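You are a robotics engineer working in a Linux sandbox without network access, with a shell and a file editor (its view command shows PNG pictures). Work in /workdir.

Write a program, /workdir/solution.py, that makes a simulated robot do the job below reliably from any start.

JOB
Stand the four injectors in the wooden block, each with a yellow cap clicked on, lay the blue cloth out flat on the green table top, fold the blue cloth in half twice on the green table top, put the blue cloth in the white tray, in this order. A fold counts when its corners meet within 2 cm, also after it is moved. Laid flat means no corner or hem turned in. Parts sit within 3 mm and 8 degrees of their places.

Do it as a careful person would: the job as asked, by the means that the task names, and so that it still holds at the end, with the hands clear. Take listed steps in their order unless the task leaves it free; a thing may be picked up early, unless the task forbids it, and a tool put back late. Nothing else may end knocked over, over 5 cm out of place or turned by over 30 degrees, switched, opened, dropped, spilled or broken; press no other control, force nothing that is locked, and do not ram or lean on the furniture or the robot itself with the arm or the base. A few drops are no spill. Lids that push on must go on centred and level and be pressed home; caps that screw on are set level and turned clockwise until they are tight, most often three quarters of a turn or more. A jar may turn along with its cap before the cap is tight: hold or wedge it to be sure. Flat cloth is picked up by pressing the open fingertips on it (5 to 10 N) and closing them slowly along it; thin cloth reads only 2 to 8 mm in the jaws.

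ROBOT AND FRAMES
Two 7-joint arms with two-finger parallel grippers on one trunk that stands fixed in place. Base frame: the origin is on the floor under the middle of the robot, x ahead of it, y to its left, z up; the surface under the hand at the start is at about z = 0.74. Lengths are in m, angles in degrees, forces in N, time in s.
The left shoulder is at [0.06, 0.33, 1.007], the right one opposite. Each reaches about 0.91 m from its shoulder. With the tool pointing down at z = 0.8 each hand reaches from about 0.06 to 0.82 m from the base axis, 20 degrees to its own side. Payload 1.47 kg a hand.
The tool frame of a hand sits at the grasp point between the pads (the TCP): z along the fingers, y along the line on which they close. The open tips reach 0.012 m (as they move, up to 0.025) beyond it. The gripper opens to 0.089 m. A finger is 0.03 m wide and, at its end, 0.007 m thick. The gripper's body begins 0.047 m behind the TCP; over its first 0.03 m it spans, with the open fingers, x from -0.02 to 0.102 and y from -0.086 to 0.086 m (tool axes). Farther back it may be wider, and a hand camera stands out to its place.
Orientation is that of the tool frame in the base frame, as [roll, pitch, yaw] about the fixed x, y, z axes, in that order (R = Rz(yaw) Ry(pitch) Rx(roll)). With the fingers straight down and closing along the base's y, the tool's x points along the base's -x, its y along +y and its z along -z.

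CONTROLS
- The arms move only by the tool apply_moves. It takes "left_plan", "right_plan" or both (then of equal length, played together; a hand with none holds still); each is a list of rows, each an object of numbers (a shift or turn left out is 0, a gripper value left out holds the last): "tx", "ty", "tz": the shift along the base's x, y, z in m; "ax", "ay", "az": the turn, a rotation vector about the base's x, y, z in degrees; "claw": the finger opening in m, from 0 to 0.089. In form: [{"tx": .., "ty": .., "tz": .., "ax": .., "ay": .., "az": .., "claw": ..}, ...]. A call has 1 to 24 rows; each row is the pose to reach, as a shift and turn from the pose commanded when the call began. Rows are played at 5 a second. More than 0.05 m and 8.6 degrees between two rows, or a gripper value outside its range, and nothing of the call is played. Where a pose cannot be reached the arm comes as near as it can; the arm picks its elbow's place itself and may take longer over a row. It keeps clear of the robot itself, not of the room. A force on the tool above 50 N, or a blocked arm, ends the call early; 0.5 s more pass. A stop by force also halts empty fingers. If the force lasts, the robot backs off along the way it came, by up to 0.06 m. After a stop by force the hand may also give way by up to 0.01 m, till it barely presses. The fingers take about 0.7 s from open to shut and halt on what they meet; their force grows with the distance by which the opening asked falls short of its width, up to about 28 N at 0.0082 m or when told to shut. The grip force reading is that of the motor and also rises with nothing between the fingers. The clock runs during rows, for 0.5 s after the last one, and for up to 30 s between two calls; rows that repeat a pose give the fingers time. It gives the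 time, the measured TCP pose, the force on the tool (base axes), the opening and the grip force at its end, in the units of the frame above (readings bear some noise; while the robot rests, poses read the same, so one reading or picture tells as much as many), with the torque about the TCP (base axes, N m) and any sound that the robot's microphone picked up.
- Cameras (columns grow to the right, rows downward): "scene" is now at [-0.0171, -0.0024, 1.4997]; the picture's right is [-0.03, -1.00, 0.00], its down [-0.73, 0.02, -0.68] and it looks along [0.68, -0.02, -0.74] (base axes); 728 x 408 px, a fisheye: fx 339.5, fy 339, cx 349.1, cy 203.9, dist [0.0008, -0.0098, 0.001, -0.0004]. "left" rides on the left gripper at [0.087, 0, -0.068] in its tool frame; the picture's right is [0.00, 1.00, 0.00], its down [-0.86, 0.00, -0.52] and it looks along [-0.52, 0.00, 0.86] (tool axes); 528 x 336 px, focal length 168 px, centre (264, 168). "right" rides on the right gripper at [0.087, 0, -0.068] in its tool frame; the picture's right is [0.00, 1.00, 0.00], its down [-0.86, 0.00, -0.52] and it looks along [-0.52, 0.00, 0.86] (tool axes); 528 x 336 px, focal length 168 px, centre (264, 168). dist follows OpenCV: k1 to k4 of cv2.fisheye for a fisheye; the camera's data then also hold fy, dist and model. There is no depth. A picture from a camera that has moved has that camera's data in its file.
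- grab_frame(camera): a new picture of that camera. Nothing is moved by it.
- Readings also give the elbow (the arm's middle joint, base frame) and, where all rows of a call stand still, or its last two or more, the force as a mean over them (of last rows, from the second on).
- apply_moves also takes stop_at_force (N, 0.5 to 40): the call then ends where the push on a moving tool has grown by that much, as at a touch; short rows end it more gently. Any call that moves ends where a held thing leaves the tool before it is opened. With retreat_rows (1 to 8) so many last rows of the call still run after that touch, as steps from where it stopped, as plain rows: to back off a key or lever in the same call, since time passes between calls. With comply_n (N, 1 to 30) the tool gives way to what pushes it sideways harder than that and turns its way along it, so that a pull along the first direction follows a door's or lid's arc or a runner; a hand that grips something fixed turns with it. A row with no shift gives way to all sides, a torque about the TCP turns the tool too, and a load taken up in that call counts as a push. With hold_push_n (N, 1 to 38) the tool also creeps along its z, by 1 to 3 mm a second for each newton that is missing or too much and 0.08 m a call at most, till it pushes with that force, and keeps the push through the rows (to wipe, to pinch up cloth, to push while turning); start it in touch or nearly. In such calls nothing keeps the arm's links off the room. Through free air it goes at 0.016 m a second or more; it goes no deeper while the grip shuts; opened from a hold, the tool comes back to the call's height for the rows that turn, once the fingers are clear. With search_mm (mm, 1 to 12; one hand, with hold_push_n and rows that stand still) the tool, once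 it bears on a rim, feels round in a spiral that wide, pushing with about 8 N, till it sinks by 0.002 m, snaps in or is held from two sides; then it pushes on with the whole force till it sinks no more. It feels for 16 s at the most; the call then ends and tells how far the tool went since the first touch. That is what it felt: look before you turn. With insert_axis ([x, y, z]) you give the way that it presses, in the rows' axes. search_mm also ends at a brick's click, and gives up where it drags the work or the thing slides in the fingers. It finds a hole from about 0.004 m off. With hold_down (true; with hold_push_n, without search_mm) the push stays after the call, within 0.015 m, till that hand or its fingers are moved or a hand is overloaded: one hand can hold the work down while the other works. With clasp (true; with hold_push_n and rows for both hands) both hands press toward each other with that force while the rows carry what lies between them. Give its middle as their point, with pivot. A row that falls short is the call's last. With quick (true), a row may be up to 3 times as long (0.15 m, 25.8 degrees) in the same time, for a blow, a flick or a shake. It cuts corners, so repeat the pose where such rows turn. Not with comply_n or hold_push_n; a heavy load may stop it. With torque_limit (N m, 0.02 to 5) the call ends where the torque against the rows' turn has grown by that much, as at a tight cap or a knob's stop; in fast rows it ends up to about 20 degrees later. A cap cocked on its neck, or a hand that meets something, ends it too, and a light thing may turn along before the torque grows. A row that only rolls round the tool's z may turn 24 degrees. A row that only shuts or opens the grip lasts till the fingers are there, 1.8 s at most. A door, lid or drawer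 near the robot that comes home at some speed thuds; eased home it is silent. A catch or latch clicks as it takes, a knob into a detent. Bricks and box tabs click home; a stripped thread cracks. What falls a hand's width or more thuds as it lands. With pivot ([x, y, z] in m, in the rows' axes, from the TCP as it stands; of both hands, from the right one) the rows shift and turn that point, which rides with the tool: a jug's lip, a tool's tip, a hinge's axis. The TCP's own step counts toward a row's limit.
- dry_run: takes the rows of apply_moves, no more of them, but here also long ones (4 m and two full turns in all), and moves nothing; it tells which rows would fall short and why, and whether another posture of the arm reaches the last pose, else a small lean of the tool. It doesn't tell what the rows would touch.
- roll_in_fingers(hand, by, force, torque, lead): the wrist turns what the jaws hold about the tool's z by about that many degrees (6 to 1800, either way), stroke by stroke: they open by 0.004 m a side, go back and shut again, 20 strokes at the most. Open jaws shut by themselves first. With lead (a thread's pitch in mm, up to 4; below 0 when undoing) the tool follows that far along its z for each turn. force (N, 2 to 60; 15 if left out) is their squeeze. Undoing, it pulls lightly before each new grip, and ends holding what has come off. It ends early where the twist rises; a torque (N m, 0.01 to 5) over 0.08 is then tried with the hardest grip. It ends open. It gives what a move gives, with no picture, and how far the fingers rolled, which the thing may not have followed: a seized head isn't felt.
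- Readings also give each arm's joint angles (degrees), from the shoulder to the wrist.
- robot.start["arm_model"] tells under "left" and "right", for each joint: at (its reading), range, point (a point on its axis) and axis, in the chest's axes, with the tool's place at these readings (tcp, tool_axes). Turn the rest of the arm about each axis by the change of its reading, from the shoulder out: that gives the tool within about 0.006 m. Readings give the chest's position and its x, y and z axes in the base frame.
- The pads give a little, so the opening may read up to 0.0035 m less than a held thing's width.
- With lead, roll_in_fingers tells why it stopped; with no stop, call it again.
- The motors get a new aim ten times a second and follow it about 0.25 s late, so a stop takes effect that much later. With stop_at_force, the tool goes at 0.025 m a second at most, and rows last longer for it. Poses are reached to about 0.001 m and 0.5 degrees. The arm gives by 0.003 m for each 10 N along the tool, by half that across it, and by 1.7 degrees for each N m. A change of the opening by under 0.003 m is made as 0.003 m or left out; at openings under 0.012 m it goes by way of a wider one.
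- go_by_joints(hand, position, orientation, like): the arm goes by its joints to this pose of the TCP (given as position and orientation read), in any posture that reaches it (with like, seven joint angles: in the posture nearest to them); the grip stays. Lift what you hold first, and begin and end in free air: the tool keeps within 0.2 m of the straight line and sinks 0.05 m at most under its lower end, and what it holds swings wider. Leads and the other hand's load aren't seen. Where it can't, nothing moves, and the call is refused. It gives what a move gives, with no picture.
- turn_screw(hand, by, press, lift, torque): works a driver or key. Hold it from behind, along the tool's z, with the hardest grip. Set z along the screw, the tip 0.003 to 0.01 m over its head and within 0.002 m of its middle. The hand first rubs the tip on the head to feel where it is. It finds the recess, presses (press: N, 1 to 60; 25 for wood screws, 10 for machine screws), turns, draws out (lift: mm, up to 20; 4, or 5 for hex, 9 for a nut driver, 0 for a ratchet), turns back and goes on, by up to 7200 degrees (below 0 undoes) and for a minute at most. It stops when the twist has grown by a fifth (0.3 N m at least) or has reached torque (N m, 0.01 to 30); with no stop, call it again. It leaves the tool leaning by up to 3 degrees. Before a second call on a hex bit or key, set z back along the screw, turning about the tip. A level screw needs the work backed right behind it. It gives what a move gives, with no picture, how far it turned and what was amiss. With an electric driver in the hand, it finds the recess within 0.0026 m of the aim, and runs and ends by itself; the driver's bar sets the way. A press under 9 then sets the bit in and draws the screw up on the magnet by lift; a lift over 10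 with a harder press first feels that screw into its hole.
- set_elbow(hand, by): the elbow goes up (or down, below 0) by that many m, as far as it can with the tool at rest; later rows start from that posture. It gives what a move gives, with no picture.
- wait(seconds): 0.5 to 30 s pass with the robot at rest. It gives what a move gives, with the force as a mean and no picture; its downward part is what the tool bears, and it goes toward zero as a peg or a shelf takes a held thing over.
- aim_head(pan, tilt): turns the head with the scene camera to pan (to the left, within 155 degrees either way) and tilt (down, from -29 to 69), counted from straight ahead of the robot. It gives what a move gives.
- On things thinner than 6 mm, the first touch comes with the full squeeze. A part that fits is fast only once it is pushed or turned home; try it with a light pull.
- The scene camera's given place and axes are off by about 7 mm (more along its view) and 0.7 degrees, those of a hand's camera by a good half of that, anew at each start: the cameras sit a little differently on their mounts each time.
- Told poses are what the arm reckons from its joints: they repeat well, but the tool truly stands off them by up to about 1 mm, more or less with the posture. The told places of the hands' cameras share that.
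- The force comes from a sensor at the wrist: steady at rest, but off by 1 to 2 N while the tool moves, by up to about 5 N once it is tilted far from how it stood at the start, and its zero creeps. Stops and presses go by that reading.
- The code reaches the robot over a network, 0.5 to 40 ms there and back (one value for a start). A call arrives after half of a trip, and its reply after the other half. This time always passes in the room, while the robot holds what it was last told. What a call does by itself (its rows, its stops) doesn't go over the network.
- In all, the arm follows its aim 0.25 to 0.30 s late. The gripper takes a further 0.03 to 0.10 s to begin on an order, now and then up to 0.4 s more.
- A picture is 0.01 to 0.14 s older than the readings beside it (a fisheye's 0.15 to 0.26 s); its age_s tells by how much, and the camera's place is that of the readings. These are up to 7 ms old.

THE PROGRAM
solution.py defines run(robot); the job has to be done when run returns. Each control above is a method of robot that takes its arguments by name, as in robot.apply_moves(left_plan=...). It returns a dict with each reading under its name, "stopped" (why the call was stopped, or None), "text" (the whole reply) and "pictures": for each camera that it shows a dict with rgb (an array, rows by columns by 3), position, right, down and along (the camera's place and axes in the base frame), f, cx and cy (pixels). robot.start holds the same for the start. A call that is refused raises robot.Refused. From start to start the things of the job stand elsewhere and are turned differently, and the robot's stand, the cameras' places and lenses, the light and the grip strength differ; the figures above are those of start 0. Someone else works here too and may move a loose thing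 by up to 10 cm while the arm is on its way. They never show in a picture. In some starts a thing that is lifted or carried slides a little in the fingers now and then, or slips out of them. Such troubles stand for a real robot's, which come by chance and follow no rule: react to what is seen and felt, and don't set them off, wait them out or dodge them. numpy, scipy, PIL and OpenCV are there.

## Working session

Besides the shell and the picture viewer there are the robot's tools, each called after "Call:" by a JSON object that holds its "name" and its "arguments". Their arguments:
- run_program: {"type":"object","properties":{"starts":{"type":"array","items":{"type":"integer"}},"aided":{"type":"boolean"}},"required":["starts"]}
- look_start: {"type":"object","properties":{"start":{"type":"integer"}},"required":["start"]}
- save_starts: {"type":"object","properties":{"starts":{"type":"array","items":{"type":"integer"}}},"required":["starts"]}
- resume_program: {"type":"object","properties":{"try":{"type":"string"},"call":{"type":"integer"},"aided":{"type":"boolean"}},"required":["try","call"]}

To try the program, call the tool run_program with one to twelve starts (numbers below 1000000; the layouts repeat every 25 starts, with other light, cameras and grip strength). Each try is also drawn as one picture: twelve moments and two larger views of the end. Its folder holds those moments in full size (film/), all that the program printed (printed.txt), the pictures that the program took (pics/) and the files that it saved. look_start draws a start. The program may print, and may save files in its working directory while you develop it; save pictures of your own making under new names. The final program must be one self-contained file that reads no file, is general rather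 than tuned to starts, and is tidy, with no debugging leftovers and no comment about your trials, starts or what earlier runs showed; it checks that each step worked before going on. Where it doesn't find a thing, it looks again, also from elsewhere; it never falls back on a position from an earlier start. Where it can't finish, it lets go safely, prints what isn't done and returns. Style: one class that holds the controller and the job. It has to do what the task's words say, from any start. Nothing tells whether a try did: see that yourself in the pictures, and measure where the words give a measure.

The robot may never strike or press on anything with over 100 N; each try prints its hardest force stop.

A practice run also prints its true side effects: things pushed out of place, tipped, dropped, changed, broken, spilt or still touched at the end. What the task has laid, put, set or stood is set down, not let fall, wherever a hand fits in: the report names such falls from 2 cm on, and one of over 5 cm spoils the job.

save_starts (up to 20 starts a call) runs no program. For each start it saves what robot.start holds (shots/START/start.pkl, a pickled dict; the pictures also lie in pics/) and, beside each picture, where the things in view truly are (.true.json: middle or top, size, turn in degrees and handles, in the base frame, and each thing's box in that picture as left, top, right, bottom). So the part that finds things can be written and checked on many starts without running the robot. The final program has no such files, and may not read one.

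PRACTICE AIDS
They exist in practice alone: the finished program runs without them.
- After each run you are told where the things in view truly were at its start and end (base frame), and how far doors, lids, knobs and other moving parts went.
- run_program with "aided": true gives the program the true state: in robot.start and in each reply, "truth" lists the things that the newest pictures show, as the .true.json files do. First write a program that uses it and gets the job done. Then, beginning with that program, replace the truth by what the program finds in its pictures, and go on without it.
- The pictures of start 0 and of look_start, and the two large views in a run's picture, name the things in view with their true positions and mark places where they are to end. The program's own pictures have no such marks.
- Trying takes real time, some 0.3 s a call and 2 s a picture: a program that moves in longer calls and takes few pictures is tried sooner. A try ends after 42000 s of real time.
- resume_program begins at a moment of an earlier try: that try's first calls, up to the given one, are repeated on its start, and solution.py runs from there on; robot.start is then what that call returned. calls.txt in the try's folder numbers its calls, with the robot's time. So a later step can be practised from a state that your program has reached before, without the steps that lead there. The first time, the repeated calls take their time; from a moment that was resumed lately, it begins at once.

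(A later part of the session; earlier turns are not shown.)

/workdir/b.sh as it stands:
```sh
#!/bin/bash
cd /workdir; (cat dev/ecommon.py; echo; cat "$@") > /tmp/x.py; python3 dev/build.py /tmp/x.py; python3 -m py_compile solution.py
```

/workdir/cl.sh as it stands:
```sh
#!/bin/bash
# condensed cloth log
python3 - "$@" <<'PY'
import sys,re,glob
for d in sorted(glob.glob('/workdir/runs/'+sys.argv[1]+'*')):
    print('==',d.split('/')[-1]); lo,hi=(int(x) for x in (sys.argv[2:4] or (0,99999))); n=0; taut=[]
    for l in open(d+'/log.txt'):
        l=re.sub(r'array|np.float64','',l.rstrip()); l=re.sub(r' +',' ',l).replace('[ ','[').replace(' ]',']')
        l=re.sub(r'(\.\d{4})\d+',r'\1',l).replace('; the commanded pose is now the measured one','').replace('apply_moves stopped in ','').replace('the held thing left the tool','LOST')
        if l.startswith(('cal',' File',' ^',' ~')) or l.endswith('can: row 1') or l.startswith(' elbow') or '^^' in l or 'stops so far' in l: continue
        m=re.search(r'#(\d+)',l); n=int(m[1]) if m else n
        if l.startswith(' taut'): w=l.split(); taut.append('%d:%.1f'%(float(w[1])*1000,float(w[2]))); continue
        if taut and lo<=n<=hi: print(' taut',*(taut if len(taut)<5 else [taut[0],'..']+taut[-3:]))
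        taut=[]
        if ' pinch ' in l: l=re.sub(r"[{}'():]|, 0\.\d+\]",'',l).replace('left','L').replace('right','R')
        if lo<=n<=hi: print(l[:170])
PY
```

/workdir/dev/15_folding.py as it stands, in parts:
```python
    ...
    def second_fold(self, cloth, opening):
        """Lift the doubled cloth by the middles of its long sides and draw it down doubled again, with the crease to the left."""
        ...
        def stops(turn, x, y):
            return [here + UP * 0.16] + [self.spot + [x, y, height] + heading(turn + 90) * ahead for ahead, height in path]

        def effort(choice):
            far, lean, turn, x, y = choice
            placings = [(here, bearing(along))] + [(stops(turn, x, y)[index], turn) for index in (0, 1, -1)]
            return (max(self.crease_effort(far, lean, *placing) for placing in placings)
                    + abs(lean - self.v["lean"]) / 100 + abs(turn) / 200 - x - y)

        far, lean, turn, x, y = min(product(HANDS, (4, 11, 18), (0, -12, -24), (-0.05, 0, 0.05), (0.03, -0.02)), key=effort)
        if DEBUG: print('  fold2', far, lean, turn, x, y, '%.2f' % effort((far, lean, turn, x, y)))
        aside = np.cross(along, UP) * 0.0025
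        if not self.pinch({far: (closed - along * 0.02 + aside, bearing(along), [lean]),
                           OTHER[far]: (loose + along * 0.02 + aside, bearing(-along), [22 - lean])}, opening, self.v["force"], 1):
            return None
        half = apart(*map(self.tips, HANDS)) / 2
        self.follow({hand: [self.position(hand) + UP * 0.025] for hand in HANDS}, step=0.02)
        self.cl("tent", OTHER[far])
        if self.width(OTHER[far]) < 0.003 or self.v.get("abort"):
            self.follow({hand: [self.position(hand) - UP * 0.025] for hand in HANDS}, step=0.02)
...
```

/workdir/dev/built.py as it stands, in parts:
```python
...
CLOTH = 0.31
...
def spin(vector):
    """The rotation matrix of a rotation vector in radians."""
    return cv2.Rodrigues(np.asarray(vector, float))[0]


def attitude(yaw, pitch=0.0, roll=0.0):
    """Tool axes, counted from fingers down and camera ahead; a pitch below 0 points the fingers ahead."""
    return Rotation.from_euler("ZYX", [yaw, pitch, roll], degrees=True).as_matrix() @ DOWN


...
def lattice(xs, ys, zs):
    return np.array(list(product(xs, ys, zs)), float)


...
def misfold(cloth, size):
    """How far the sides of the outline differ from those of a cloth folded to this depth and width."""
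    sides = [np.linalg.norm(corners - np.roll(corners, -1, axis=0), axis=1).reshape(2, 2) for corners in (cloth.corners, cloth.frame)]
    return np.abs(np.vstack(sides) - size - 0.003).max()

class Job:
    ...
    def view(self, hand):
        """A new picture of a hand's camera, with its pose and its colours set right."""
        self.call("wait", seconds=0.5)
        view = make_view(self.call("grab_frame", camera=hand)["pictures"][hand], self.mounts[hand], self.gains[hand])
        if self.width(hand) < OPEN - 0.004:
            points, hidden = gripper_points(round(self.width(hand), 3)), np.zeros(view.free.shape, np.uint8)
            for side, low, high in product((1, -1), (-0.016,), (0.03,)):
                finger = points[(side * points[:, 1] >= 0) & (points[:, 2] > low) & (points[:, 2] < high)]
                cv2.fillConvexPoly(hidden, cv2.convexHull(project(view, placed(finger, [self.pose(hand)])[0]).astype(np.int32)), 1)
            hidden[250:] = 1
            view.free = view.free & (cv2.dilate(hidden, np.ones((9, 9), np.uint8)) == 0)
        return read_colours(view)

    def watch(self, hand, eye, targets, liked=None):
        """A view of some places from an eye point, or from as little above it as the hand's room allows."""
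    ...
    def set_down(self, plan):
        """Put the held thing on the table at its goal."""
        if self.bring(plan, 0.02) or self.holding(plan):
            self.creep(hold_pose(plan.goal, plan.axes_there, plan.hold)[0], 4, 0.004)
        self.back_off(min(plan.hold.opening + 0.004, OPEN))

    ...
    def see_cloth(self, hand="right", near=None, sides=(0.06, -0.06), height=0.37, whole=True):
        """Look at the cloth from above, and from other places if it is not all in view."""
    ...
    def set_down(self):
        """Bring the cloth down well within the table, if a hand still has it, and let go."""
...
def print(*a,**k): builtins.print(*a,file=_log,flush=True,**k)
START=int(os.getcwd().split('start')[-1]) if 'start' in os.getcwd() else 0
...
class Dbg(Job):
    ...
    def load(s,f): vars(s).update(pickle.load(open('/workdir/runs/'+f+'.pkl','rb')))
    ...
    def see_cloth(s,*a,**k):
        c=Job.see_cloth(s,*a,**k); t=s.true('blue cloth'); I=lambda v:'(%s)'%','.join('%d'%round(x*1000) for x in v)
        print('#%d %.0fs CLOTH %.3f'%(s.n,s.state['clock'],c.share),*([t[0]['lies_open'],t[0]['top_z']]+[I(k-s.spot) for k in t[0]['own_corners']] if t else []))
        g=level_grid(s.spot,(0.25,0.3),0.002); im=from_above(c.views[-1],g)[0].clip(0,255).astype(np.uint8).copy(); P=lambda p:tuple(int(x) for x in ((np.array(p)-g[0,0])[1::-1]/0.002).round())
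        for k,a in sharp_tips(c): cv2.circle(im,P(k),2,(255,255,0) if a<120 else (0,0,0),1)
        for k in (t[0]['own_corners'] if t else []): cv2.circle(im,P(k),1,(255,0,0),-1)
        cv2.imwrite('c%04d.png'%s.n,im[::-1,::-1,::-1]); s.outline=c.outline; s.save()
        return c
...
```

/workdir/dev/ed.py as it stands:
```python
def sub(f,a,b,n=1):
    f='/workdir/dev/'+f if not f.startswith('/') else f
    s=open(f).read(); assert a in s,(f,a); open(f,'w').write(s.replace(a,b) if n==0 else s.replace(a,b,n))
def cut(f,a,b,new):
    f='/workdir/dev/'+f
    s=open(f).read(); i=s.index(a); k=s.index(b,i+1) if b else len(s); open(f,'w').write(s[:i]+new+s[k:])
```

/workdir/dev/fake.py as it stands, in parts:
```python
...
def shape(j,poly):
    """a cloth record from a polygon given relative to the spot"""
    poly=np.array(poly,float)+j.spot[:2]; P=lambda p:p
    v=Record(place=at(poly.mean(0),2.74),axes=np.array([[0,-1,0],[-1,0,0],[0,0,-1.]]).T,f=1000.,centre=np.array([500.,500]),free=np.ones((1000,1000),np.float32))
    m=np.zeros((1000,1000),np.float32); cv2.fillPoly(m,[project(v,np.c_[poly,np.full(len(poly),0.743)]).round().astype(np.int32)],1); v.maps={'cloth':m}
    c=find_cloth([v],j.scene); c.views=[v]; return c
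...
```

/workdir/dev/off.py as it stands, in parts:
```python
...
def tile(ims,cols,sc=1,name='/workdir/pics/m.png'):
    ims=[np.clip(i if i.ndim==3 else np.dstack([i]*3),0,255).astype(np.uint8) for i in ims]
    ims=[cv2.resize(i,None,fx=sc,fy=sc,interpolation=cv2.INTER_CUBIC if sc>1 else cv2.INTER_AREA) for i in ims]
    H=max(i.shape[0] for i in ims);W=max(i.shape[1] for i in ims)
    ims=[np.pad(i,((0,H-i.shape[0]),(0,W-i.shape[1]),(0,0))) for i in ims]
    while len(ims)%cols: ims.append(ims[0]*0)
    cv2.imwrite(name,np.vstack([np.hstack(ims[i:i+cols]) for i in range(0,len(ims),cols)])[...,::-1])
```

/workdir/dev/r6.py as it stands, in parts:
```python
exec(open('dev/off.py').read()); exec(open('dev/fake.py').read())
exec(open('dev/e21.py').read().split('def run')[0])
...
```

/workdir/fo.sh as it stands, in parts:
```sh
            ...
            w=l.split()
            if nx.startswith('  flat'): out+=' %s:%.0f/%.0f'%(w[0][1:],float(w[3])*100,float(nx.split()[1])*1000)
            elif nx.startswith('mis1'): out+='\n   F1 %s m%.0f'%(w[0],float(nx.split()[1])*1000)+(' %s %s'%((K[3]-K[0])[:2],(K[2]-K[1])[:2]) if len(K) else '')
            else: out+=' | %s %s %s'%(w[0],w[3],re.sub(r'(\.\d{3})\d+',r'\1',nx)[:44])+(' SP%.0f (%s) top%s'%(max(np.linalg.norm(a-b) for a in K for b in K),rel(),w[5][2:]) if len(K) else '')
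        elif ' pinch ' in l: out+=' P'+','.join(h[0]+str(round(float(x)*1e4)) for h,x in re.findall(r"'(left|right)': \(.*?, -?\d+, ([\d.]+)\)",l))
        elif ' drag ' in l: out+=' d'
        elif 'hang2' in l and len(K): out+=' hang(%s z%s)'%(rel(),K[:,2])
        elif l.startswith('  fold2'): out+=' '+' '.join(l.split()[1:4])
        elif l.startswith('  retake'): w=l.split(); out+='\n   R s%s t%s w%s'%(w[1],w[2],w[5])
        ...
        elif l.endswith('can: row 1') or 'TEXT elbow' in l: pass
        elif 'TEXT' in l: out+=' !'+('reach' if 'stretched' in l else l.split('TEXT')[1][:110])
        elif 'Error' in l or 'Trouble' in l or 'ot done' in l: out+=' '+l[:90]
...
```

```bash
cd /workdir; python3 - <<'E'
s=open('fo.sh').read()
s=s.replace("""l.split('TEXT')[1][:110])""","""'meet' if 'other arm' in l else l.split('(')[-1][:50])""")
s=s.replace("""        elif 'hang2' in l and len(K): out+=' hang(%s z%s)'%(rel(),K[:,2])\n""","")
s=s.replace("""' SP%.0f (%s) top%s'%(max(np.linalg.norm(a-b) for a in K for b in K),rel(),w[5][2:])""","""' SP%.0f'%max(np.linalg.norm(a-b) for a in K for b in K)""")
s=s.replace("""out+=' %s:%.0f/%.0f'%(w[0][1:],float(w[3])*100,float(nx.split()[1])*1000)""","""out+=' %.0f'%(float(w[3])*100)+('/%.0f'%(float(nx.split()[1])*1000) if float(nx.split()[1])<0.046 else '')""")
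s=s.replace("out+=' d'","out+='.'").replace("""elif ' pinch ' in l: out+=' P'+""","""elif ' pinch ' in l: out+=' '+l.split()[0]+""")
open('fo.sh','w').write(s)
E
./fo.sh 038
```

```text
100: 21. 30. 50. 53. 56. 59. 67 #171l27,r24 95/23. 102/8 #216l24,r24
 F1 #230 m7 [-2 0] [0 1] left 11 0 #237l32,r52 | #254 0.280 mis2 0.022 -90 -145 82 21 SP30 28 #265r27 34. 36. 35. 40. 40. 42. 44. 45. 45 #408r24 23. 30. 35. 39 STOP[s are from after the stop); the commanded pose is now the measured one]. 36. 36. 38. 42. 43 #550r27 35. 40. 53. 55. 59 #631l56,r32 62. 59. 54. 51. 54. 57. 66 #760l36,r32 62. 54. 47. 52. 66 #854l27,r20 92/21. 99/8 #899l24,r27
 F1 #913 m12 [-19 -196] [128 -259] left 11 0 #920l32,r40 | #934 0.464 #939 drag ('l', ([25., 80.]), ([28., 111. SP368. | #949 0.516 #954 drag ('l', ([-81., 97.]), ([-78., 12 SP368.
 F1 #964 m8 [-19 -196] [128 -259] left 11 0 #971l36,r24 | #985 0.463 #987 TEXT right hand out of reach, approac SP368. | #1001 0.520 #1006 drag ('l', ([-78., 83.]), ([-74., 1 SP368.
 F1 #1016 m11 [-19 -196] [128 -259] left 11 0 #1023l112,r40 | #1036 0.451 #1041 drag ('l', ([29., 34.]), ([32., 65., SP368. | #1051 0.519 #1056 drag ('l', ([-74., 54.]), ([-71., SP368.
 F1 #1066 m13 [-19 -196] [128 -259] left 11 0 #1074l36,r52 | #1092 0.279 mis2 0.011 -98 -147 76 25 SP368
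 R s8 t0 w0.0024 if s.n>s.limit: raise RuntimeError('call limit') RuntimeError: call limit
101: 30. 87 #93l24,r0 #100r29 93/42. 97/31. 104/8 #155l24,r24
 F1 #168 m6 [-2 -3] [0 -3] right 18 -12 #175r35,l24 | #188 0.462 #193 drag ('l', ([34., 87.]), ([38., 113. SP279. | #202 0.517 #207 drag ('l', ([-66., 112.]), ([-62., 14 SP309.
 F1 #216 m12 [3 5] [-6 7] right 18 -12 #223r99,l35 | #237 0.458 #242 drag ('l', ([37., 85.]), ([41., 112. SP280. | #252 0.521 #257 drag ('l', ([-66., 115.]), ([-62., 14 SP313.
 F1 #266 m11 [4 7] [-5 10] right 18 -12 #273r99,l40 | #287 0.458 #292 drag ('l', ([38., 88.]), ([41., 114. SP280. | #302 0.520 #307 drag ('l', ([-65., 116.]), ([-61., 14 SP314.
 F1 #316 m12 [4 10] [-5 13] right 18 -12 #324r33,l55 | #340 0.271 mis2 0.011 -85 -143 81 27 SP22 26 #351r24 30. 32. 31. 34. 34 #426l0,r29 #433l29 96/14. 98/28. 104/7 #491l24,r24
 F1 #504 m18 [-1 -315] [-1 -315] right 18 -12 #511r44,l59 | #524 0.471 #529 drag ('l', ([30., 90.]), ([31., 116. SP291. | #538 0.526 #543 drag ('l', ([-72., 114.]), ([-70., 14 SP314.
 F1 #552 m18 [0 -313] [3 -314] right 18 -12 #559r48,l59 | #575 0.269 mis2 0.007 -87 -153 84 20 SP12
 R s0 t0 w0.0029 | #586 0.277 tray -114 -98 82 102 SP9
102: 25. 68. 56. 69. 72. 75 #153l27,r25 95/17. 101/12. 103/6 #211l27,r27
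 F1 #225 m9 [-6 -4] [-3 0] right 18 -12 #232r15,l32 | #247 0.465 #252 drag ('l', ([33., 91.]), ([36., 119. SP284. | #262 0.517 #264 TEXT right hand out of reach, approac SP312.
 F1 #278 m6 [1 3] [-3 4] right 18 -12 #286r25,l53 | #304 0.268 mis2 0.014 -89 -136 75 28 SP19 27 #315r27 33. 35. 34. 37. 36. 37. 36. 38. 51 #449r25 30. 34. 42. 44. 45 #525l35,r32 67. 58. 72 #587l27,r32 68. 74 #633l27,r40 64. 70. 69. 63. 70 #722l27,r40 64. 64. 69. 67. 59. 57 #831l27,r45 73 #859l45,r67 71 #889l40,r35 63. 65. 69. 63. 74 #979l35,r25 69. 70 #1022l32,r32 62. 68. 66. 60. if s.n>s.limit: raise RuntimeError('call limit') RuntimeError: call limit
104: 22. 48. 46. 64. 64. 62 #155l28,r24 93/16. 101/10. 102/6 #214l24,r24
 F1 #229 m6 [1 -1] [-1 -1] right 11 -12 #236r53,l46 | #254 0.281 mis2 0.017 -100 -149 76 20 SP26 28 #265r28 36 STOP[s are from after the stop); the commanded pose is now the measured one]. 47. 47. 48. 52. 35. 34. 36 #396l24,r32 50. 49. 50. 49. 55. 54 #506l88,r0 #513r24 80. 78 #560l28,r63 80. 81. 78. 82 #641l32,r32 80. 82. 79. 83 #718l101,r32 #725l32 79 #755l38,r32 73. 83 #797l28,r32 81. 85. 89 #857l101,r28 #864l56 78 #892l32,r32 70. 80. 83. 86 #966l21,r28 86. 89. 90 #1029l32,r32 82. 72. 86. if s.n>s.limit: raise RuntimeError('call limit') RuntimeError: call limit
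105: 29. 73. 74 #106l23,r32 77 #132l23,r23 93/24. 100/22. 104/7 #186l23,r23
 F1 #198 m9 [2 -3] [1 -1] right 18 -24 #205r99,l67 | #219 0.470 #224 drag ('l', ([32., 96.]), ([32., 124. SP287. | #234 0.523 #239 drag ('l', ([-77., 112.]), ([-76., 14 SP315.
 F1 #248 m9 [-2 -3] [-1 0] right 18 -24 #255r35,l49 | #272 0.281 mis2 0.014 -92 -147 78 24 SP22 28 #283r29 38 STOP[s are from after the stop); the commanded pose is now the measured one]. 34. 45. 50. 60. 67. 61. 67. 64 #416r23 39. 39. 43. 47. 50. 48. 50. 48. 47 #550r20 42. 43. 54. 60. 62. 63. 63. 64 #669l29,r35 68. 75 #710l32,r43 70 #736l43,r49 67. 66. 68. 70. 72 #820l17,r107 #827r35 58. 65. 65. 66. 73 LOST #908l0,r35 #915l35 61. 71. 73. 73 #987l20,r64 62. 65. 68. 72 #1055l23,r64 65. 71. raise Trouble("the blue cloth does not come to lie flat") <run_path>.Trouble: the blue cloth does not come to lie flat
106: 30. 48. 54. 75. 84 #143l0,r29 #150l25 91/28. 101/12. 102/10. 103/6 #222l29,r29
 F1 #235 m7 [-2 315] [0 313] right 18 -12 #242r55,l25 | #255 0.458 #260 drag ('l', ([30., 93.]), ([31., 121. SP282. | #269 0.516 #274 drag ('l', ([-77., 106.]), ([-75., 13 SP308.
 F1 #283 m6 [-14 314] [-17 311] right 18 -12 #290r40,l25 | #303 0.462 #308 drag ('l', ([34., 105.]), ([33., 13 SP287. | #317 0.508 #322 drag ('l', ([-76., 108.]), ([-76., 13 SP309.
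 F1 #331 m6 [-41 309] [-41 305] right 18 -12 #338r36,l47 | #354 0.268 mis2 0.007 -85 -142 80 21 SP23 27 #365r21 39. 44. 50. 49. 66. 65 #460l29,r29 85/22. 88/28. 93/33. 89/24. | #541 0.661 #547 drag ('l', ([-85., 71.]), ([143., 14 SP417. | #558 0.724 #564 pinch {'left': (([0.14 , 0.127, 0.008 SP383 #564l32,r25 68. 72. 79/42. 86/40 #635l32,r25 LOST 93/35. 90/22. 94/21. 96/12 #712l25,r32
 F1 #725 m16 [-2 -16] [27 -17] right 18 -12 #732r36,l65 | #745 0.460 #750 drag ('l', ([33., 87.]), ([34., 115. SP298. | #759 0.521 #764 drag ('l', ([-73., 100.]), ([-71., 12 SP328.
 F1 #773 m13 [0 -20] [24 -14] right 18 -12 #780r36,l44 | #796 0.255 mis2 0.017 -82 -145 79 22 SP55
 R s0 t0 w0.0032 | #807 0.283 tray -83 -76 84 103 SP58
107: 24. 48. 74. 87. 86. 82. 81 #168l24,r31 83/45. 83/32. | #221 0.688 #223 TEXT right hand out of reach, approac SP359. | #237 0.744 #239 TEXT right hand out of reach, approac SP393 #244l31,r20 61. 59. 73 #303l37,r20 90/38. 91. 100/12 #358l27,r27
 F1 #372 m17 [-20 17] [4 12] right 18 -12 #381r14,l54 | #397 0.475 #402 drag ('l', ([30., 92.]), ([32., 119. SP285. | #413 0.534 #418 drag ('l', ([-75., 119.]), ([-72., 14 SP324.
 F1 #429 m15 [-14 15] [3 19] right 18 -12 #437r31,l65 | #456 0.277 mis2 0.020 -83 -154 81 25 SP68 28 #467r24 33. 40. 46. 50. 52 #553l41,r14 #562r41 57. 60. 61. 62. 57 #661l37,r27 64. 60. 66. 64. 65 #763l37,r31 65. 64. 64. 64. 64 #862l37,r27 69. 65. 67. 63. 70 #960l37,r24 75 #994l31,r31 71 #1026l44,r31 69. 71 #1075l31,r44 74 if s.n>s.limit: raise RuntimeError('call limit') RuntimeError: call limit
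110: 24. 45. 62. 73 #121l29,r24 98/12. 99/24. 104/7 #176l29,r24
 F1 #188 m5 [-1 1] [0 4] right 18 -12 #195r35,l67 | #212 0.267 mis2 0.007 -82 -149 82 15 SP14 27 #223r24 28. 32. 32. 36. 42 #298l24,r32 88/38. 102/10. 102/8 #352l29,r24
 F1 #365 m5 [-1 -316] [0 -314] right 18 -12 #372r32,l51 | #385 0.464 #390 drag ('l', ([30., 90.]), ([32., 118. SP281. | #399 0.520 #404 drag ('l', ([-77., 103.]), ([-75., 13 SP310.
 F1 #413 m9 [2 -316] [3 -315] right 18 -12 #420r40,l56 | #437 0.266 mis2 0.007 -80 -145 82 17 SP15
 R s4 t0 w0.0019 | #448 0.275 tray -104 -92 74 90 SP12
111: 20. 40. 67. 72. 80 #141l23,r27 77 #169l23,r23 96/15. 100/8 #210l23,r27
 F1 #222 m5 [3 1] [2 3] right 18 -24 #230r49,l23 | #243 0.467 #248 drag ('l', ([-2., 68.]), ([1., 98., SP282. | #257 0.516 #262 drag ('l', ([-106., 82.]), ([-103., SP314.
 F1 #271 m15 [14 -9] [-1 -8] right 18 -24 #279r34,l27 | #292 0.455 #297 drag ('l', ([4., 51.]), ([7., 81., SP276. | #306 0.516 #311 drag ('l', ([-98., 79.]), ([-95., 10 SP313.
 F1 #321 m10 [22 -11] [-2 -8] right 18 -24 #329r23,l27 | #342 0.478 #347 drag ('l', ([17., 52.]), ([21., 79., SP305. | #356 0.516 #361 drag ('l', ([-90., 79.]), ([-86., 10 SP314.
 F1 #372 m11 [11 -11] [-1 -8] right 18 -24 #380r34,l23 !meet !meet !meet !meet !meet !meet !meet !meet !meet !meet | #411 0.477 #412 TEXT right hand out of reach, approac SP307 !meet !meet !meet !meet STOP[p) (hand on the other arm); the commanded pose is now the measured one] ! #416 TEXT the left wrist leant on something, up ! #416 TEXT hardest press of base, trunk or arm so. ! #417 TEXT hardest press of base, trunk or arm so !meet ! #418 TEXT hardest press of base, trunk or arm so !meet ! #419 TEXT hardest press of base, trunk or arm so !meet ! #420 TEXT hardest press of base, trunk or arm so ! #421 TEXT hardest press of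 base, trunk or arm so !meet ! #423 TEXT hardest press of base, trunk or arm so ! #424 TEXT hardest press of base, trunk or arm so | #425 0.490 #426 TEXT right hand out of reach, approac SP307 !meet ! #426 TEXT hardest press of base, trunk or arm so !meet ! #427 TEXT hardest press of base, trunk or arm so STOP[ed (hand on the other arm); the commanded pose is now the measured one] !meet !meet ! #428 TEXT hardest press of base, trunk or arm so ! #429 TEXT hardest press of base, trunk or arm so STOP[p) (hand on the other arm); the commanded pose is now the measured one] ! #430 TEXT the left wrist leant on something, up ! #430 TEXT hardest press of base, trunk or arm so. ! #431 TEXT hardest press of base, trunk or arm so !meet ! #432 TEXT hardest press of base, trunk or arm so !meet ! #433 TEXT hardest press of base, trunk or arm so !meet ! #434 TEXT hardest press of base, trunk or arm so ! #435 TEXT hardest press of base, trunk or arm so !meet ! #437 TEXT hardest press of base, trunk or arm so ! #438 TEXT hardest press of base, trunk or arm so
 F1 #439 m47 [32 -45] [5 1] right 18 -24 !meet ! #440 TEXT hardest press of base, trunk or arm so ! #441 TEXT hardest press of base, trunk or arm so ! #442 TEXT hardest press of base, trunk or arm so ! #443 TEXT hardest press of base, trunk or arm so ! #444 TEXT hardest press of base, trunk or arm so ! #445 TEXT hardest press of base, trunk or arm so #445r49,l125 ! #446 TEXT hardest press of base, trunk or arm so !meet ! #447 TEXT hardest press of base, trunk or arm so !meet ! #448 TEXT hardest press of base, trunk or arm so ! #449 TEXT hardest press of base, trunk or arm so ! #450 TEXT hardest press of base, trunk or arm so ! #451 TEXT hardest press of base, trunk or arm so !meet ! #452 TEXT hardest press of base, trunk or arm so !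 #453 TEXT hardest press of base, trunk or arm so !meet ! #455 TEXT hardest press of base, trunk or arm so ! #456 TEXT hardest press of base, trunk or arm so !meet ! #458 TEXT hardest press of base, trunk or arm so ! #459 TEXT hardest press of base, trunk or arm so !meet ! #461 TEXT hardest press of base, trunk or arm so ! #462 TEXT hardest press of base, trunk or arm so !meet ! #464 TEXT hardest press of base, trunk or arm so ! #465 TEXT hardest press of base, trunk or arm so !meet ! #467 TEXT hardest press of base, trunk or arm so ! #468 TEXT hardest press of base, trunk or arm so !meet ! #470 TEXT hardest press of base, trunk or arm so ! #471 TEXT hardest press of base, trunk or arm so !meet ! #473 TEXT hardest press of base, trunk or arm so ! #474 TEXT hardest press of base, trunk or arm so | #475 0.441 #476 TEXT right hand out of reach, approac SP282 !meet ! #476 TEXT hardest press of base, trunk or arm so !meet ! #477 TEXT hardest press of base, trunk or arm so !meet !meet ! #478 TEXT hardest press of base, trunk or arm so ! #479 TEXT hardest press of base, trunk or arm so !1 is at the shoulder); short by 0.001 m and 1.0 de ! #480 TEXT the left wrist leant on something, up ! #480 TEXT hardest press of base, trunk or arm so. !1 is at the shoulder); short by 0.009 m and 0.0 de ! #481 TEXT hardest press of base, trunk or arm so ! #482 TEXT hardest press of base, trunk or arm so ! #483 TEXT hardest press of base, trunk or arm so !1 is at the shoulder); short by 0.023 m and 0.0 de ! #484 TEXT hardest press of base, trunk or arm so ! #485 TEXT hardest press of base, trunk or arm so !1 is at the shoulder); short by 0.009 m and 1.0 de ! #486 TEXT hardest press of base, trunk or arm so ! #487 TEXT hardest press of base, trunk or arm so !1 is at the shoulder); short by 0.023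 m and 0.0 de ! #488 TEXT hardest press of base, trunk or arm so ! #489 TEXT hardest press of base, trunk or arm so ! #490 TEXT hardest press of base, trunk or arm so ! #491 TEXT hardest press of base, trunk or arm so ! #492 TEXT hardest press of base, trunk or arm so ! #494 TEXT hardest press of base, trunk or arm so ! #495 TEXT hardest press of base, trunk or arm so | #496 0.439 #497 TEXT hardest press of base, trunk or SP274 ! #497 TEXT hardest press of base, trunk or arm so ! #498 TEXT hardest press of base, trunk or arm so ! #499 TEXT hardest press of base, trunk or arm so ! #500 TEXT hardest press of base, trunk or arm so ! #501 TEXT hardest press of base, trunk or arm so. ! #502 TEXT hardest press of base, trunk or arm so ! #503 TEXT hardest press of base, trunk or arm so ! #504 TEXT hardest press of base, trunk or arm so ! #505 TEXT hardest press of base, trunk or arm so ! #506 TEXT hardest press of base, trunk or arm so ! #507 TEXT hardest press of base, trunk or arm so ! #508 TEXT hardest press of base, trunk or arm so ! #510 TEXT hardest press of base, trunk or arm so ! #511 TEXT hardest press of base, trunk or arm so | #512 0.449 Traceback (most recent call last): SP290 | c=j.see_cloth(); %.3f'%misfold(c,(CLOTH/2,CLOTH/2)),*(np.r_[o.min(0)[:2],o.max(0)[:2]]*1000).round().astype(int)) ^^^^^^^^ AttributeError: 'NoneType' object has no attribute 'middle'
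113: 37. 76. 70. 76. 86 #142l0,r28 #149l28 86/21. 96/38. 91/30. | #218 0.792 #220 TEXT right hand out of reach, approac SP405. | #234 0.933 #236 TEXT right hand out of reach, approac SP448 #241l24,r32 82. 78 78 78 78 78 78 78 78 78 78 78 78 78 78 78 78 78 78 78 78 78 78 78 78 78 78 78 78 78 78 78 78 78 78 78 78 78 78 78 78 78 raise Trouble("the blue cloth does not come to lie flat") <run_path>.Trouble: the blue cloth does not come to lie flat
114: 25. 58. 49. 62. 64. 79 #148l30,r11 #155r30 92/39. 98/30. 100/13. 101/16. 103/8 #241l30,r22
 F1 #253 m6 [-2 0] [-2 -7] right 11 -24 #260r37,l44 | #276 0.278 mis2 0.014 -93 -148 76 19 SP23 28 #287r30 31. 32. 30. 34. 35. 41 #376l37,r33 45. 50. 40. 36. 49. 50. 47. 50 50. 49. 50. 48. 46. 43. 47. 43. 54 #633r22 34. 35. 33. 43. 42. 53 #720l30,r30 83/45. 81. 79 #775l22,r33 95/24. 99/13. 100/11 #831l22,r22
 F1 #844 m7 [-4 0] [-5 0] right 11 -24 #851r30,l19 | #864 0.441 #869 drag ('l', ([25., 90.]), ([26., 119. SP269. | #878 0.512 #883 drag ('l', ([-81., 105.]), ([-79., 13 SP313.
 F1 #892 m24 [-20 25] [18 20] right 11 -24 #899r96,l37 | #912 0.460 #917 drag ('l', ([14., 126.]), ([13., 15 SP287. | #926 0.518 #931 drag ('l', ([-87., 130.]), ([-88., 15 SP321.
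 F1 #940 m24 [-24 25] [8 25] right 11 -24 #947r37,l37 | #963 0.268 mis2 0.019 -111 -146 69 20 SP57
 R s16 t0 w0.0019 | #974 0.301 tray -106 -82 81 103 SP57
83: 20. 34. 60. 62. 88 #144l29,r29 93/30. 99/16. 102/8 #202l26,r26
 F1 #217 m6 [0 312] [2 307] right 11 -12 #224r45,l29 | #237 0.459 #239 TEXT right hand out of reach, approac SP280. | #253 0.516 #258 drag ('l', ([-131., 64.]), ([-131., SP309.
 F1 #268 m12 [-20 305] [-37 295] right 11 -12 !meet #275r61,l58 | #293 0.276 mis2 0.025 -99 -152 84 21 SP47 28 #304r0 #311r58 21. 22. 25. 25. 26. 33. 37. 36. 45 #456r0 #463r29 44. 46. 49. 55. 60. 70 #559l32,r29 89/19. 96/19. 93/17. 98/16. 95/15. | #658 0.950 #660 TEXT right hand out of reach, approac SP444. | #674 0.708 #676 TEXT right hand out of reach, approac SP427 #681l38,r26 81. 79 #723l16,r29 86. 99/12 #766l32,r26
 F1 #781 m22 [11 297] [19 313] right 11 -12 #788r38,l38 | #801 0.457 #806 drag ('l', ([-19., 42.]), ([-18., 6 SP280. | #816 0.505 #821 drag ('l', ([-124., 59.]), ([-121., SP306.
 F1 #831 m8 [15 300] [3 314] right 11 -12 #838r64,l67 | #856 0.270 mis2 0.016 -84 -148 91 17 SP32
 R s20 t6 w0.0029 | #868 0.278 tray -97 -81 77 83 SP27
```

```bash
cd /workdir && cat > f2.sh <<'E'
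#!/bin/bash
# fold-2 corners in layer order (bottom first), relative to their mean
python3 - "$@" <<'PY'
import sys,re,glob,numpy as np
for d in sorted(glob.glob('/workdir/runs/'+sys.argv[1]+'*')):
    L=[l.rstrip() for l in open(d+'/log.txt')]; order=None; turn=0;n=0
    for i,l in enumerate(L):
        K=np.array([[int(x) for x in k] for k in re.findall(r'\((-?\d+),(-?\d+),(-?\d+)\)',l)]); nx=L[i+1] if i+1<len(L) else ''
        if l.startswith('  fold2'): w=l.split(); turn=np.radians(float(w[3])); n+=1; out=d.split('start')[-1]+' try%d '%n+' '.join(w[1:4])
        if ' pinch ' in l and n: out+=' '+','.join(h[0]+str(round(float(x)*1e4)) for h,x in re.findall(r"'(left|right)': \(.*?, -?\d+, ([\d.]+)\)",l))
        if len(K)!=4: continue
        if nx.startswith('  flat'): order=[np.argmax(K[:,:2]@v) for v in ((-1,1),(1,1),(1,-1),(-1,-1))]; n=0
        elif 'hang2' in l or nx.startswith('mis2'):
            K=K[order]; R=(K-K.mean(0))[:,:2]@[[np.cos(turn),-np.sin(turn)],[np.sin(turn),np.cos(turn)]]; out+=' | '+l.split()[0]+' '+' '.join('%d,%d'%tuple(r[:2]) for r in R)+' z'+','.join(map(str,K[:,2]))+' S%.0f'%max(np.linalg.norm(a-b) for a in K for b in K)
            if nx.startswith('mis2'): print(out)
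PY
E
./f2.sh 038; python3 - <<'E'
exec(open('dev/off.py').read())
import re
ims=[]
for s in (100,104,110,114,102,106,111):
    run='038_start%d'%s; L=open('runs/%s/log.txt'%run).read().split('\n'); calls=[l.split()[-1] for l in open('runs/%s/calls.txt'%run)]
    fs=sorted(glob.glob('runs/%s/pics/*.png'%run),key=lambda f:int(f.split('/')[-1].split('_')[0]))[3:]
    l=[l for l in L if ' tent ' in l][0]; n=int(l.split()[0][1:]); k=sum(c=='grab_frame' for c in calls[:n])-1
    for f in fs[k:k+(2 if s in (100,104,110) else 1)]:
        i=cv2.imread(f)[110:336,114:414,::-1].copy(); i=np.clip(i*1.5,0,255).astype(np.uint8); cv2.putText(i,'%d %s'%(s,l.split(' w ')[1]),(2,10),0,0.35,(255,255,0),1); ims.append(i)
tile(ims,5)
E
```

```text
100 try1 left 11 0 l32,r52 | #241 11,8 -1,2 1,-5 -11,-4 z6,4,3,26 S33 | #254 7,4 3,-5 4,-10 -14,12 z1,4,7,2 S30
100 try4 left 11 0 l36,r52 | #1078 -57,173 -57,173 57,-173 57,-173 z1,1,40,40 S368 | #1092 -57,173 -57,173 57,-173 57,-173 z1,1,40,40 S368
101 try4 right 18 -12 r33,l55 | #328 -2,9 -4,1 8,2 0,-12 z10,6,3,22 S26 | #340 -6,7 -1,-3 7,-9 0,5 z1,3,2,9 S22
101 try2 right 18 -12 r48,l59 | #563 1,16 0,0 3,-1 -4,-15 z8,8,5,23 S36 | #575 -2,2 2,-3 0,-5 0,6 z1,2,4,6 S12
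102 try2 right 18 -12 r25,l53 | #290 8,8 -2,0 0,-6 -7,-2 z11,7,5,18 S21 | #304 7,9 -3,-2 0,-7 -3,0 z1,3,3,5 S19
104 try1 right 11 -12 r53,l46 | #240 7,7 1,-2 5,-5 -14,0 z8,2,2,26 S32 | #254 1,6 5,-5 4,-10 -12,9 z1,3,5,1 S26
105 try2 right 18 -24 r35,l49 | #259 7,19 2,4 1,-13 -11,-10 z12,8,8,29 S40 | #272 0,9 6,-8 2,-9 -8,8 z2,3,8,1 S22
106 try3 right 18 -12 r36,l47 | #342 0,17 0,17 -3,-13 4,-20 z17,8,8,15 S39 | #354 -4,13 1,-2 0,-8 3,-2 z2,1,3,6 S23
106 try2 right 18 -12 r36,l44 | #784 -2,24 -12,5 4,-22 11,-7 z33,5,9,5 S53 | #796 0,38 -5,-11 -4,-11 10,-15 z1,3,15,5 S55
107 try2 right 18 -12 r31,l65 | #441 -3,16 -25,22 1,-26 27,-12 z27,3,10,1 S63 | #456 -6,36 -17,-7 -3,-6 28,-21 z1,1,25,1 S68
110 try1 right 18 -12 r35,l67 | #199 1,12 0,9 3,-6 -4,-15 z7,3,2,15 S30 | #212 -1,6 1,-2 1,-6 -1,3 z1,3,5,12 S14
110 try2 right 18 -12 r40,l56 | #424 1,13 0,5 0,-9 -1,-8 z9,8,6,18 S24 | #437 -2,8 3,-2 0,-5 -1,0 z1,1,2,5 S15
114 try1 right 11 -24 r37,l44 | #264 5,6 1,0 6,-3 -13,-2 z5,1,7,26 S30 | #276 1,5 3,-6 5,-8 -9,8 z1,1,2,1 S23
114 try3 right 11 -24 r37,l37 | #951 25,11 5,8 -5,-1 -25,-18 z1,6,5,50 S77 | #963 23,-3 7,-8 -4,-12 -26,24 z1,1,5,6 S57
83 try2 right 11 -12 r61,l58 | #279 6,19 22,3 -15,0 -13,-22 z14,2,23,29 S52 | #293 -8,5 31,-9 -12,0 -11,4 z1,1,4,12 S47
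83 try2 right 11 -12 r64,l67 | #842 -16,7 4,5 6,-1 5,-11 z17,15,4,7 S30 | #856 -18,11 6,6 5,-9 5,-9 z3,1,5,9 S32
```

View /workdir/pics/m.png

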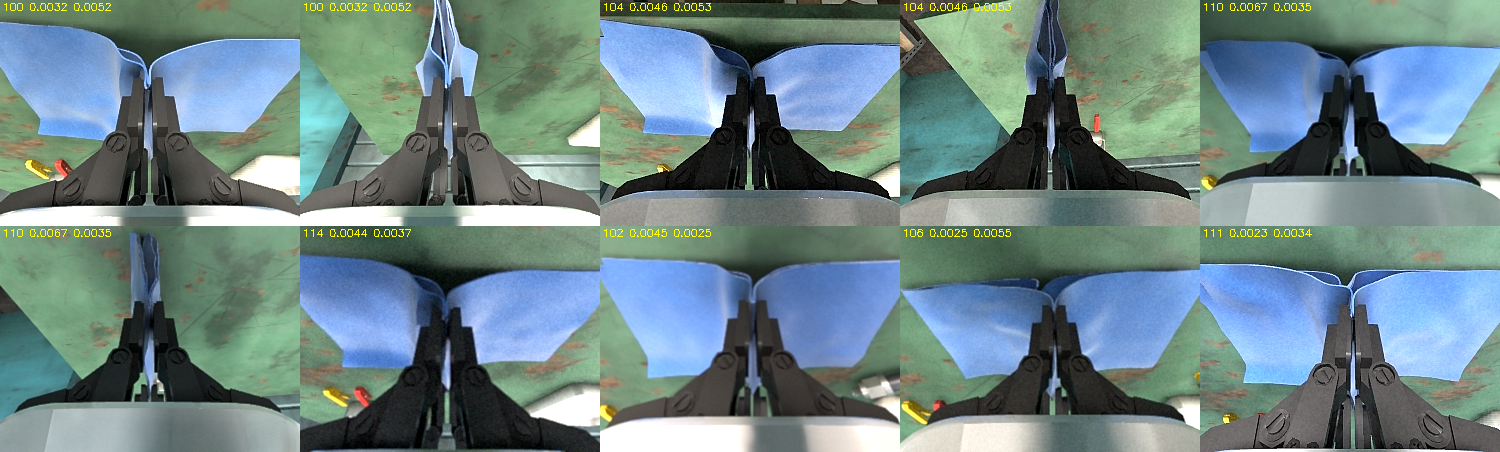

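```bash
cd /workdir && cat dev/e19.py | head -22 | cut -c1-200; cat > dev/e22.py <<'E'
FROM={7:'033_start7/st211',110:'038_start110/st188',104:'038_start104/st229',106:'038_start106/st235',111:'038_start111/st222',101:'038_start101/st168'}
def run(robot):
    j=Dbg(robot); t0=time.time(); j.load(FROM[START]); j.scene.views=[]; j.v=dict(under=0.01,lean=18,force=12,aside=0,lower=0.017); j.taken=np.array([[5,5,0.]])
    try:
        e=j.second_fold(j.see_cloth(),0.083); j.set_down()
        c=j.see_cloth(); o=(c.outline-e.middle)@spin([0,0,np.radians(e.turn)]); print('mis2 %.3f'%misfold(c,(CLOTH/2,CLOTH/2)),*(np.r_[o.min(0)[:2],o.max(0)[:2]]*1000).round().astype(int))
        j.watch('right',c.middle+[-0.16,0,0.13],c.middle+lattice((-.08,.08),(-.08,.08),[0]),attitude(150,0))
    except Exception:
        import traceback; print(traceback.format_exc())
E
python3 - <<'E'
exec(open('dev/ed.py').read())
sub('15_folding.py','* 0.0025','* self.v["aside"]')
sub('15_folding.py','[x, y, height]','[x, y, height * (1 - self.v["lower"] / 0.15)]')
E
./b.sh dev/e22.py
```

```text
def corners(j):
    j.pic('scene'); return np.array(j.true('blue cloth')[0]['own_corners'])
def trial(j,h,x,y,lean,op,F,rate=0.007):
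    pose=j.pinch_pose(h,j.spot+[x,y,0],0,op,[-lean])[1]
    j.come_down({h:pose},op); a=corners(j)
    j.call("apply_moves", **{h + "_plan": [{}] * 3}, hold_push_n=F); z=j.position(h)[2]-pose[0][2]
    rows = [{"claw": float(w), "tx": 0.0002 * (-1) ** i} for i, w in enumerate([*np.arange(op - rate, 0.0125, -rate), 0, 0, 0, 0])]
    j.call("apply_moves", **{h + "_plan": rows}, hold_push_n=F); w=j.width(h); b=corners(j); f=j.force(h)
    rows = [{"claw": float(w), "tx": 0.0002 * (-1) ** i} for i, w in enumerate([*np.arange(0.014,op,0.006), op,op,op])]
    j.call("apply_moves", **{h + "_plan": rows}, hold_push_n=F); c=corners(j)
    print(h[0],x,y,'lean',lean,'op',op,'F',F,'z %.4f'%z,'w',w,f[2],'dy',((b-a)[:,1]*1000).round(),'rest',((c-a)[:,1]*1000).round())
    j.shift(h,UP*0.04)
def run(robot):
    j=Dbg(robot); t0=time.time(); j.load(FROM[START]); j.scene.views=[]
    try:
        for y,lean,op,F in T: trial(j,'right',-0.019,y,lean,op,F)
        j.see_cloth()
        print('DONE',j.n,j.state['clock'],time.time()-t0)
    except Exception:
        import traceback; print(traceback.format_exc())
T=[(0,4,0.056,12),(-0.047,4,0.056,7),(0.047,16,0.056,7),(-0.093,16,0.044,12),(0.093,4,0.044,12),(0.024,4,0.044,7),(-0.024,4,0.044,18),(0.07,4,0.07,7)]
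FROM={1:'033_start1/st209',2:'033_start2/st201',4:'033_start4/st208',6:'033_start6/st228',7:'033_start7/st211',0:'033_start0/st248'}
```

Call:
{"name": "resume_program", "arguments": {"try": "038_start101", "call": 168, "aided": true}}

```text
start 101: the program ran to its end; ended at 421 s after 34 calls; force stops 0; side effects: none; picture: runs/039_start101/film.png
truly, at the start (base frame, m): tested injector middle [0.57, 0.344, 0.802], turned -90.0 degrees; tested injector middle [0.57, 0.298, 0.802], turned -90.0 degrees; tested injector middle [0.57, 0.252, 0.802], turned -90.0 degrees; tested injector middle [0.57, 0.206, 0.802], turned -90.0 degrees; yellow dust cap middle [0.528, 0.278, 0.759], turned -95.0 degrees; yellow dust cap middle [0.524, 0.373, 0.759], turned 161.0 degrees; yellow dust cap middle [0.529, 0.33, 0.759], turned 143.0 degrees; yellow dust cap middle [0.407, 0.355, 0.759], turned 63.0 degrees; blue cloth middle [0.413, -0.366, 0.757], its own corners [[0.519, -0.292, 0.741], [0.479, -0.402, 0.741], [0.343, -0.378, 0.741], [0.331, -0.284, 0.741]], 29% lying open; green table top top [0.67, 0.09, 0.74], turned -90.0 degrees; cloth tray top [0.74, 0.275, 0.744], turned -90.0 degrees; carrying block middle [0.472, 0.275, 0.777], turned -90.0 degrees; injector board middle [0.48, 0.275, 0.77], turned -90.0 degrees; red peg middle [0.685, -0.255, 0.746], turned -4.0 degrees; yellow peg middle [0.685, -0.305, 0.746], turned 5.0 degrees
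truly, at the end (base frame, m): tested injector middle [0.57, 0.344, 0.802], turned -90.0 degrees; tested injector middle [0.57, 0.298, 0.802], turned -90.0 degrees; tested injector middle [0.57, 0.252, 0.802], turned -90.0 degrees; tested injector middle [0.57, 0.206, 0.802], turned -90.0 degrees; blue cloth middle [0.536, -0.066, 0.744], its own corners [[0.445, -0.123, 0.742], [0.453, -0.129, 0.742], [0.455, -0.128, 0.75], [0.446, -0.111, 0.741]], 26% lying open; green table top top [0.67, 0.09, 0.74], turned -90.0 degrees; cloth tray top [0.74, 0.275, 0.744], turned -90.0 degrees; orange t-shirt middle [0.463, 0.555, 0.783], its own corners (two of the hem, then the upper outer ends) [[0.344, 0.555, 0.749], [0.502, 0.571, 0.745], [0.364, 0.44, 0.756], [0.385, 0.636, 0.749]], the middle of its top edge [0.591, 0.484, 0.746], 14% lying open; laundry tray middle [0.47, 0.547, 0.762], turned -90.0 degrees; carrying block middle [0.472, 0.275, 0.777], turned -90.0 degrees; injector board middle [0.48, 0.275, 0.77], turned -90.0 degrees
```

```bash
cd /workdir; ./cl.sh 039; cat > pv.sh <<'E'
#!/bin/bash
# pv.sh RUN scale idx... : hand pictures (index among the program's pictures), cropped
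python3 - "$@" <<'PY'
exec(open('/workdir/dev/off.py').read())
d=glob.glob('/workdir/runs/'+sys.argv[1]+'*')[0]
fs=sorted(glob.glob(d+'/pics/*.png'),key=lambda f:int(f.split('/')[-1].split('_')[0])); fs=[f for f in fs if int(f.split('/')[-1].split('_')[0])>int(fs[0].split('/')[-1].split('_')[0])]
ims=[]
for k in sys.argv[3:]:
    f=fs[int(k)]; i=cv2.imread(f)[...,::-1]; i=i[60:300,104:424] if i.shape[0]==336 else i[130:370,230:550]
    ims.append(np.clip(i*(130/np.percentile(i,70)),0,255))
sc=float(sys.argv[2]); tile(ims,min(len(ims),int(1500/320/sc)),sc)
PY
E
chmod +x pv.sh; ./pv.sh 039 1.15 2 3 4 -1
```

```text
== 039_start101
#6 337s CLOTH 0.537 0.51 0.752 (-100,157,1) (-101,-156,1) (-101,-159,5) (-102,154,4)
 fold2 right 11 -12 0.05 0.03 0.95
 #13 pinch R [0.033, -0.004, -1, 0.0044, L [-0.077, -0.001, 179, 0.0055
#15 378 tent (-99,116,1) (-94,-119,1) (-94,-118,7) (-100,113,4) w 0.0053 0.0044
#17 382 hang2 (-76,-171,4) (-65,-178,6) (-68,-192,8) (-75,-166,10) w 0.0053 0.0044
#30 414s CLOTH 0.273 0.26 0.756 (-56,-73,2) (-48,-79,2) (-46,-78,10) (-55,-61,1)
mis2 0.010 -83 -129 85 36
```

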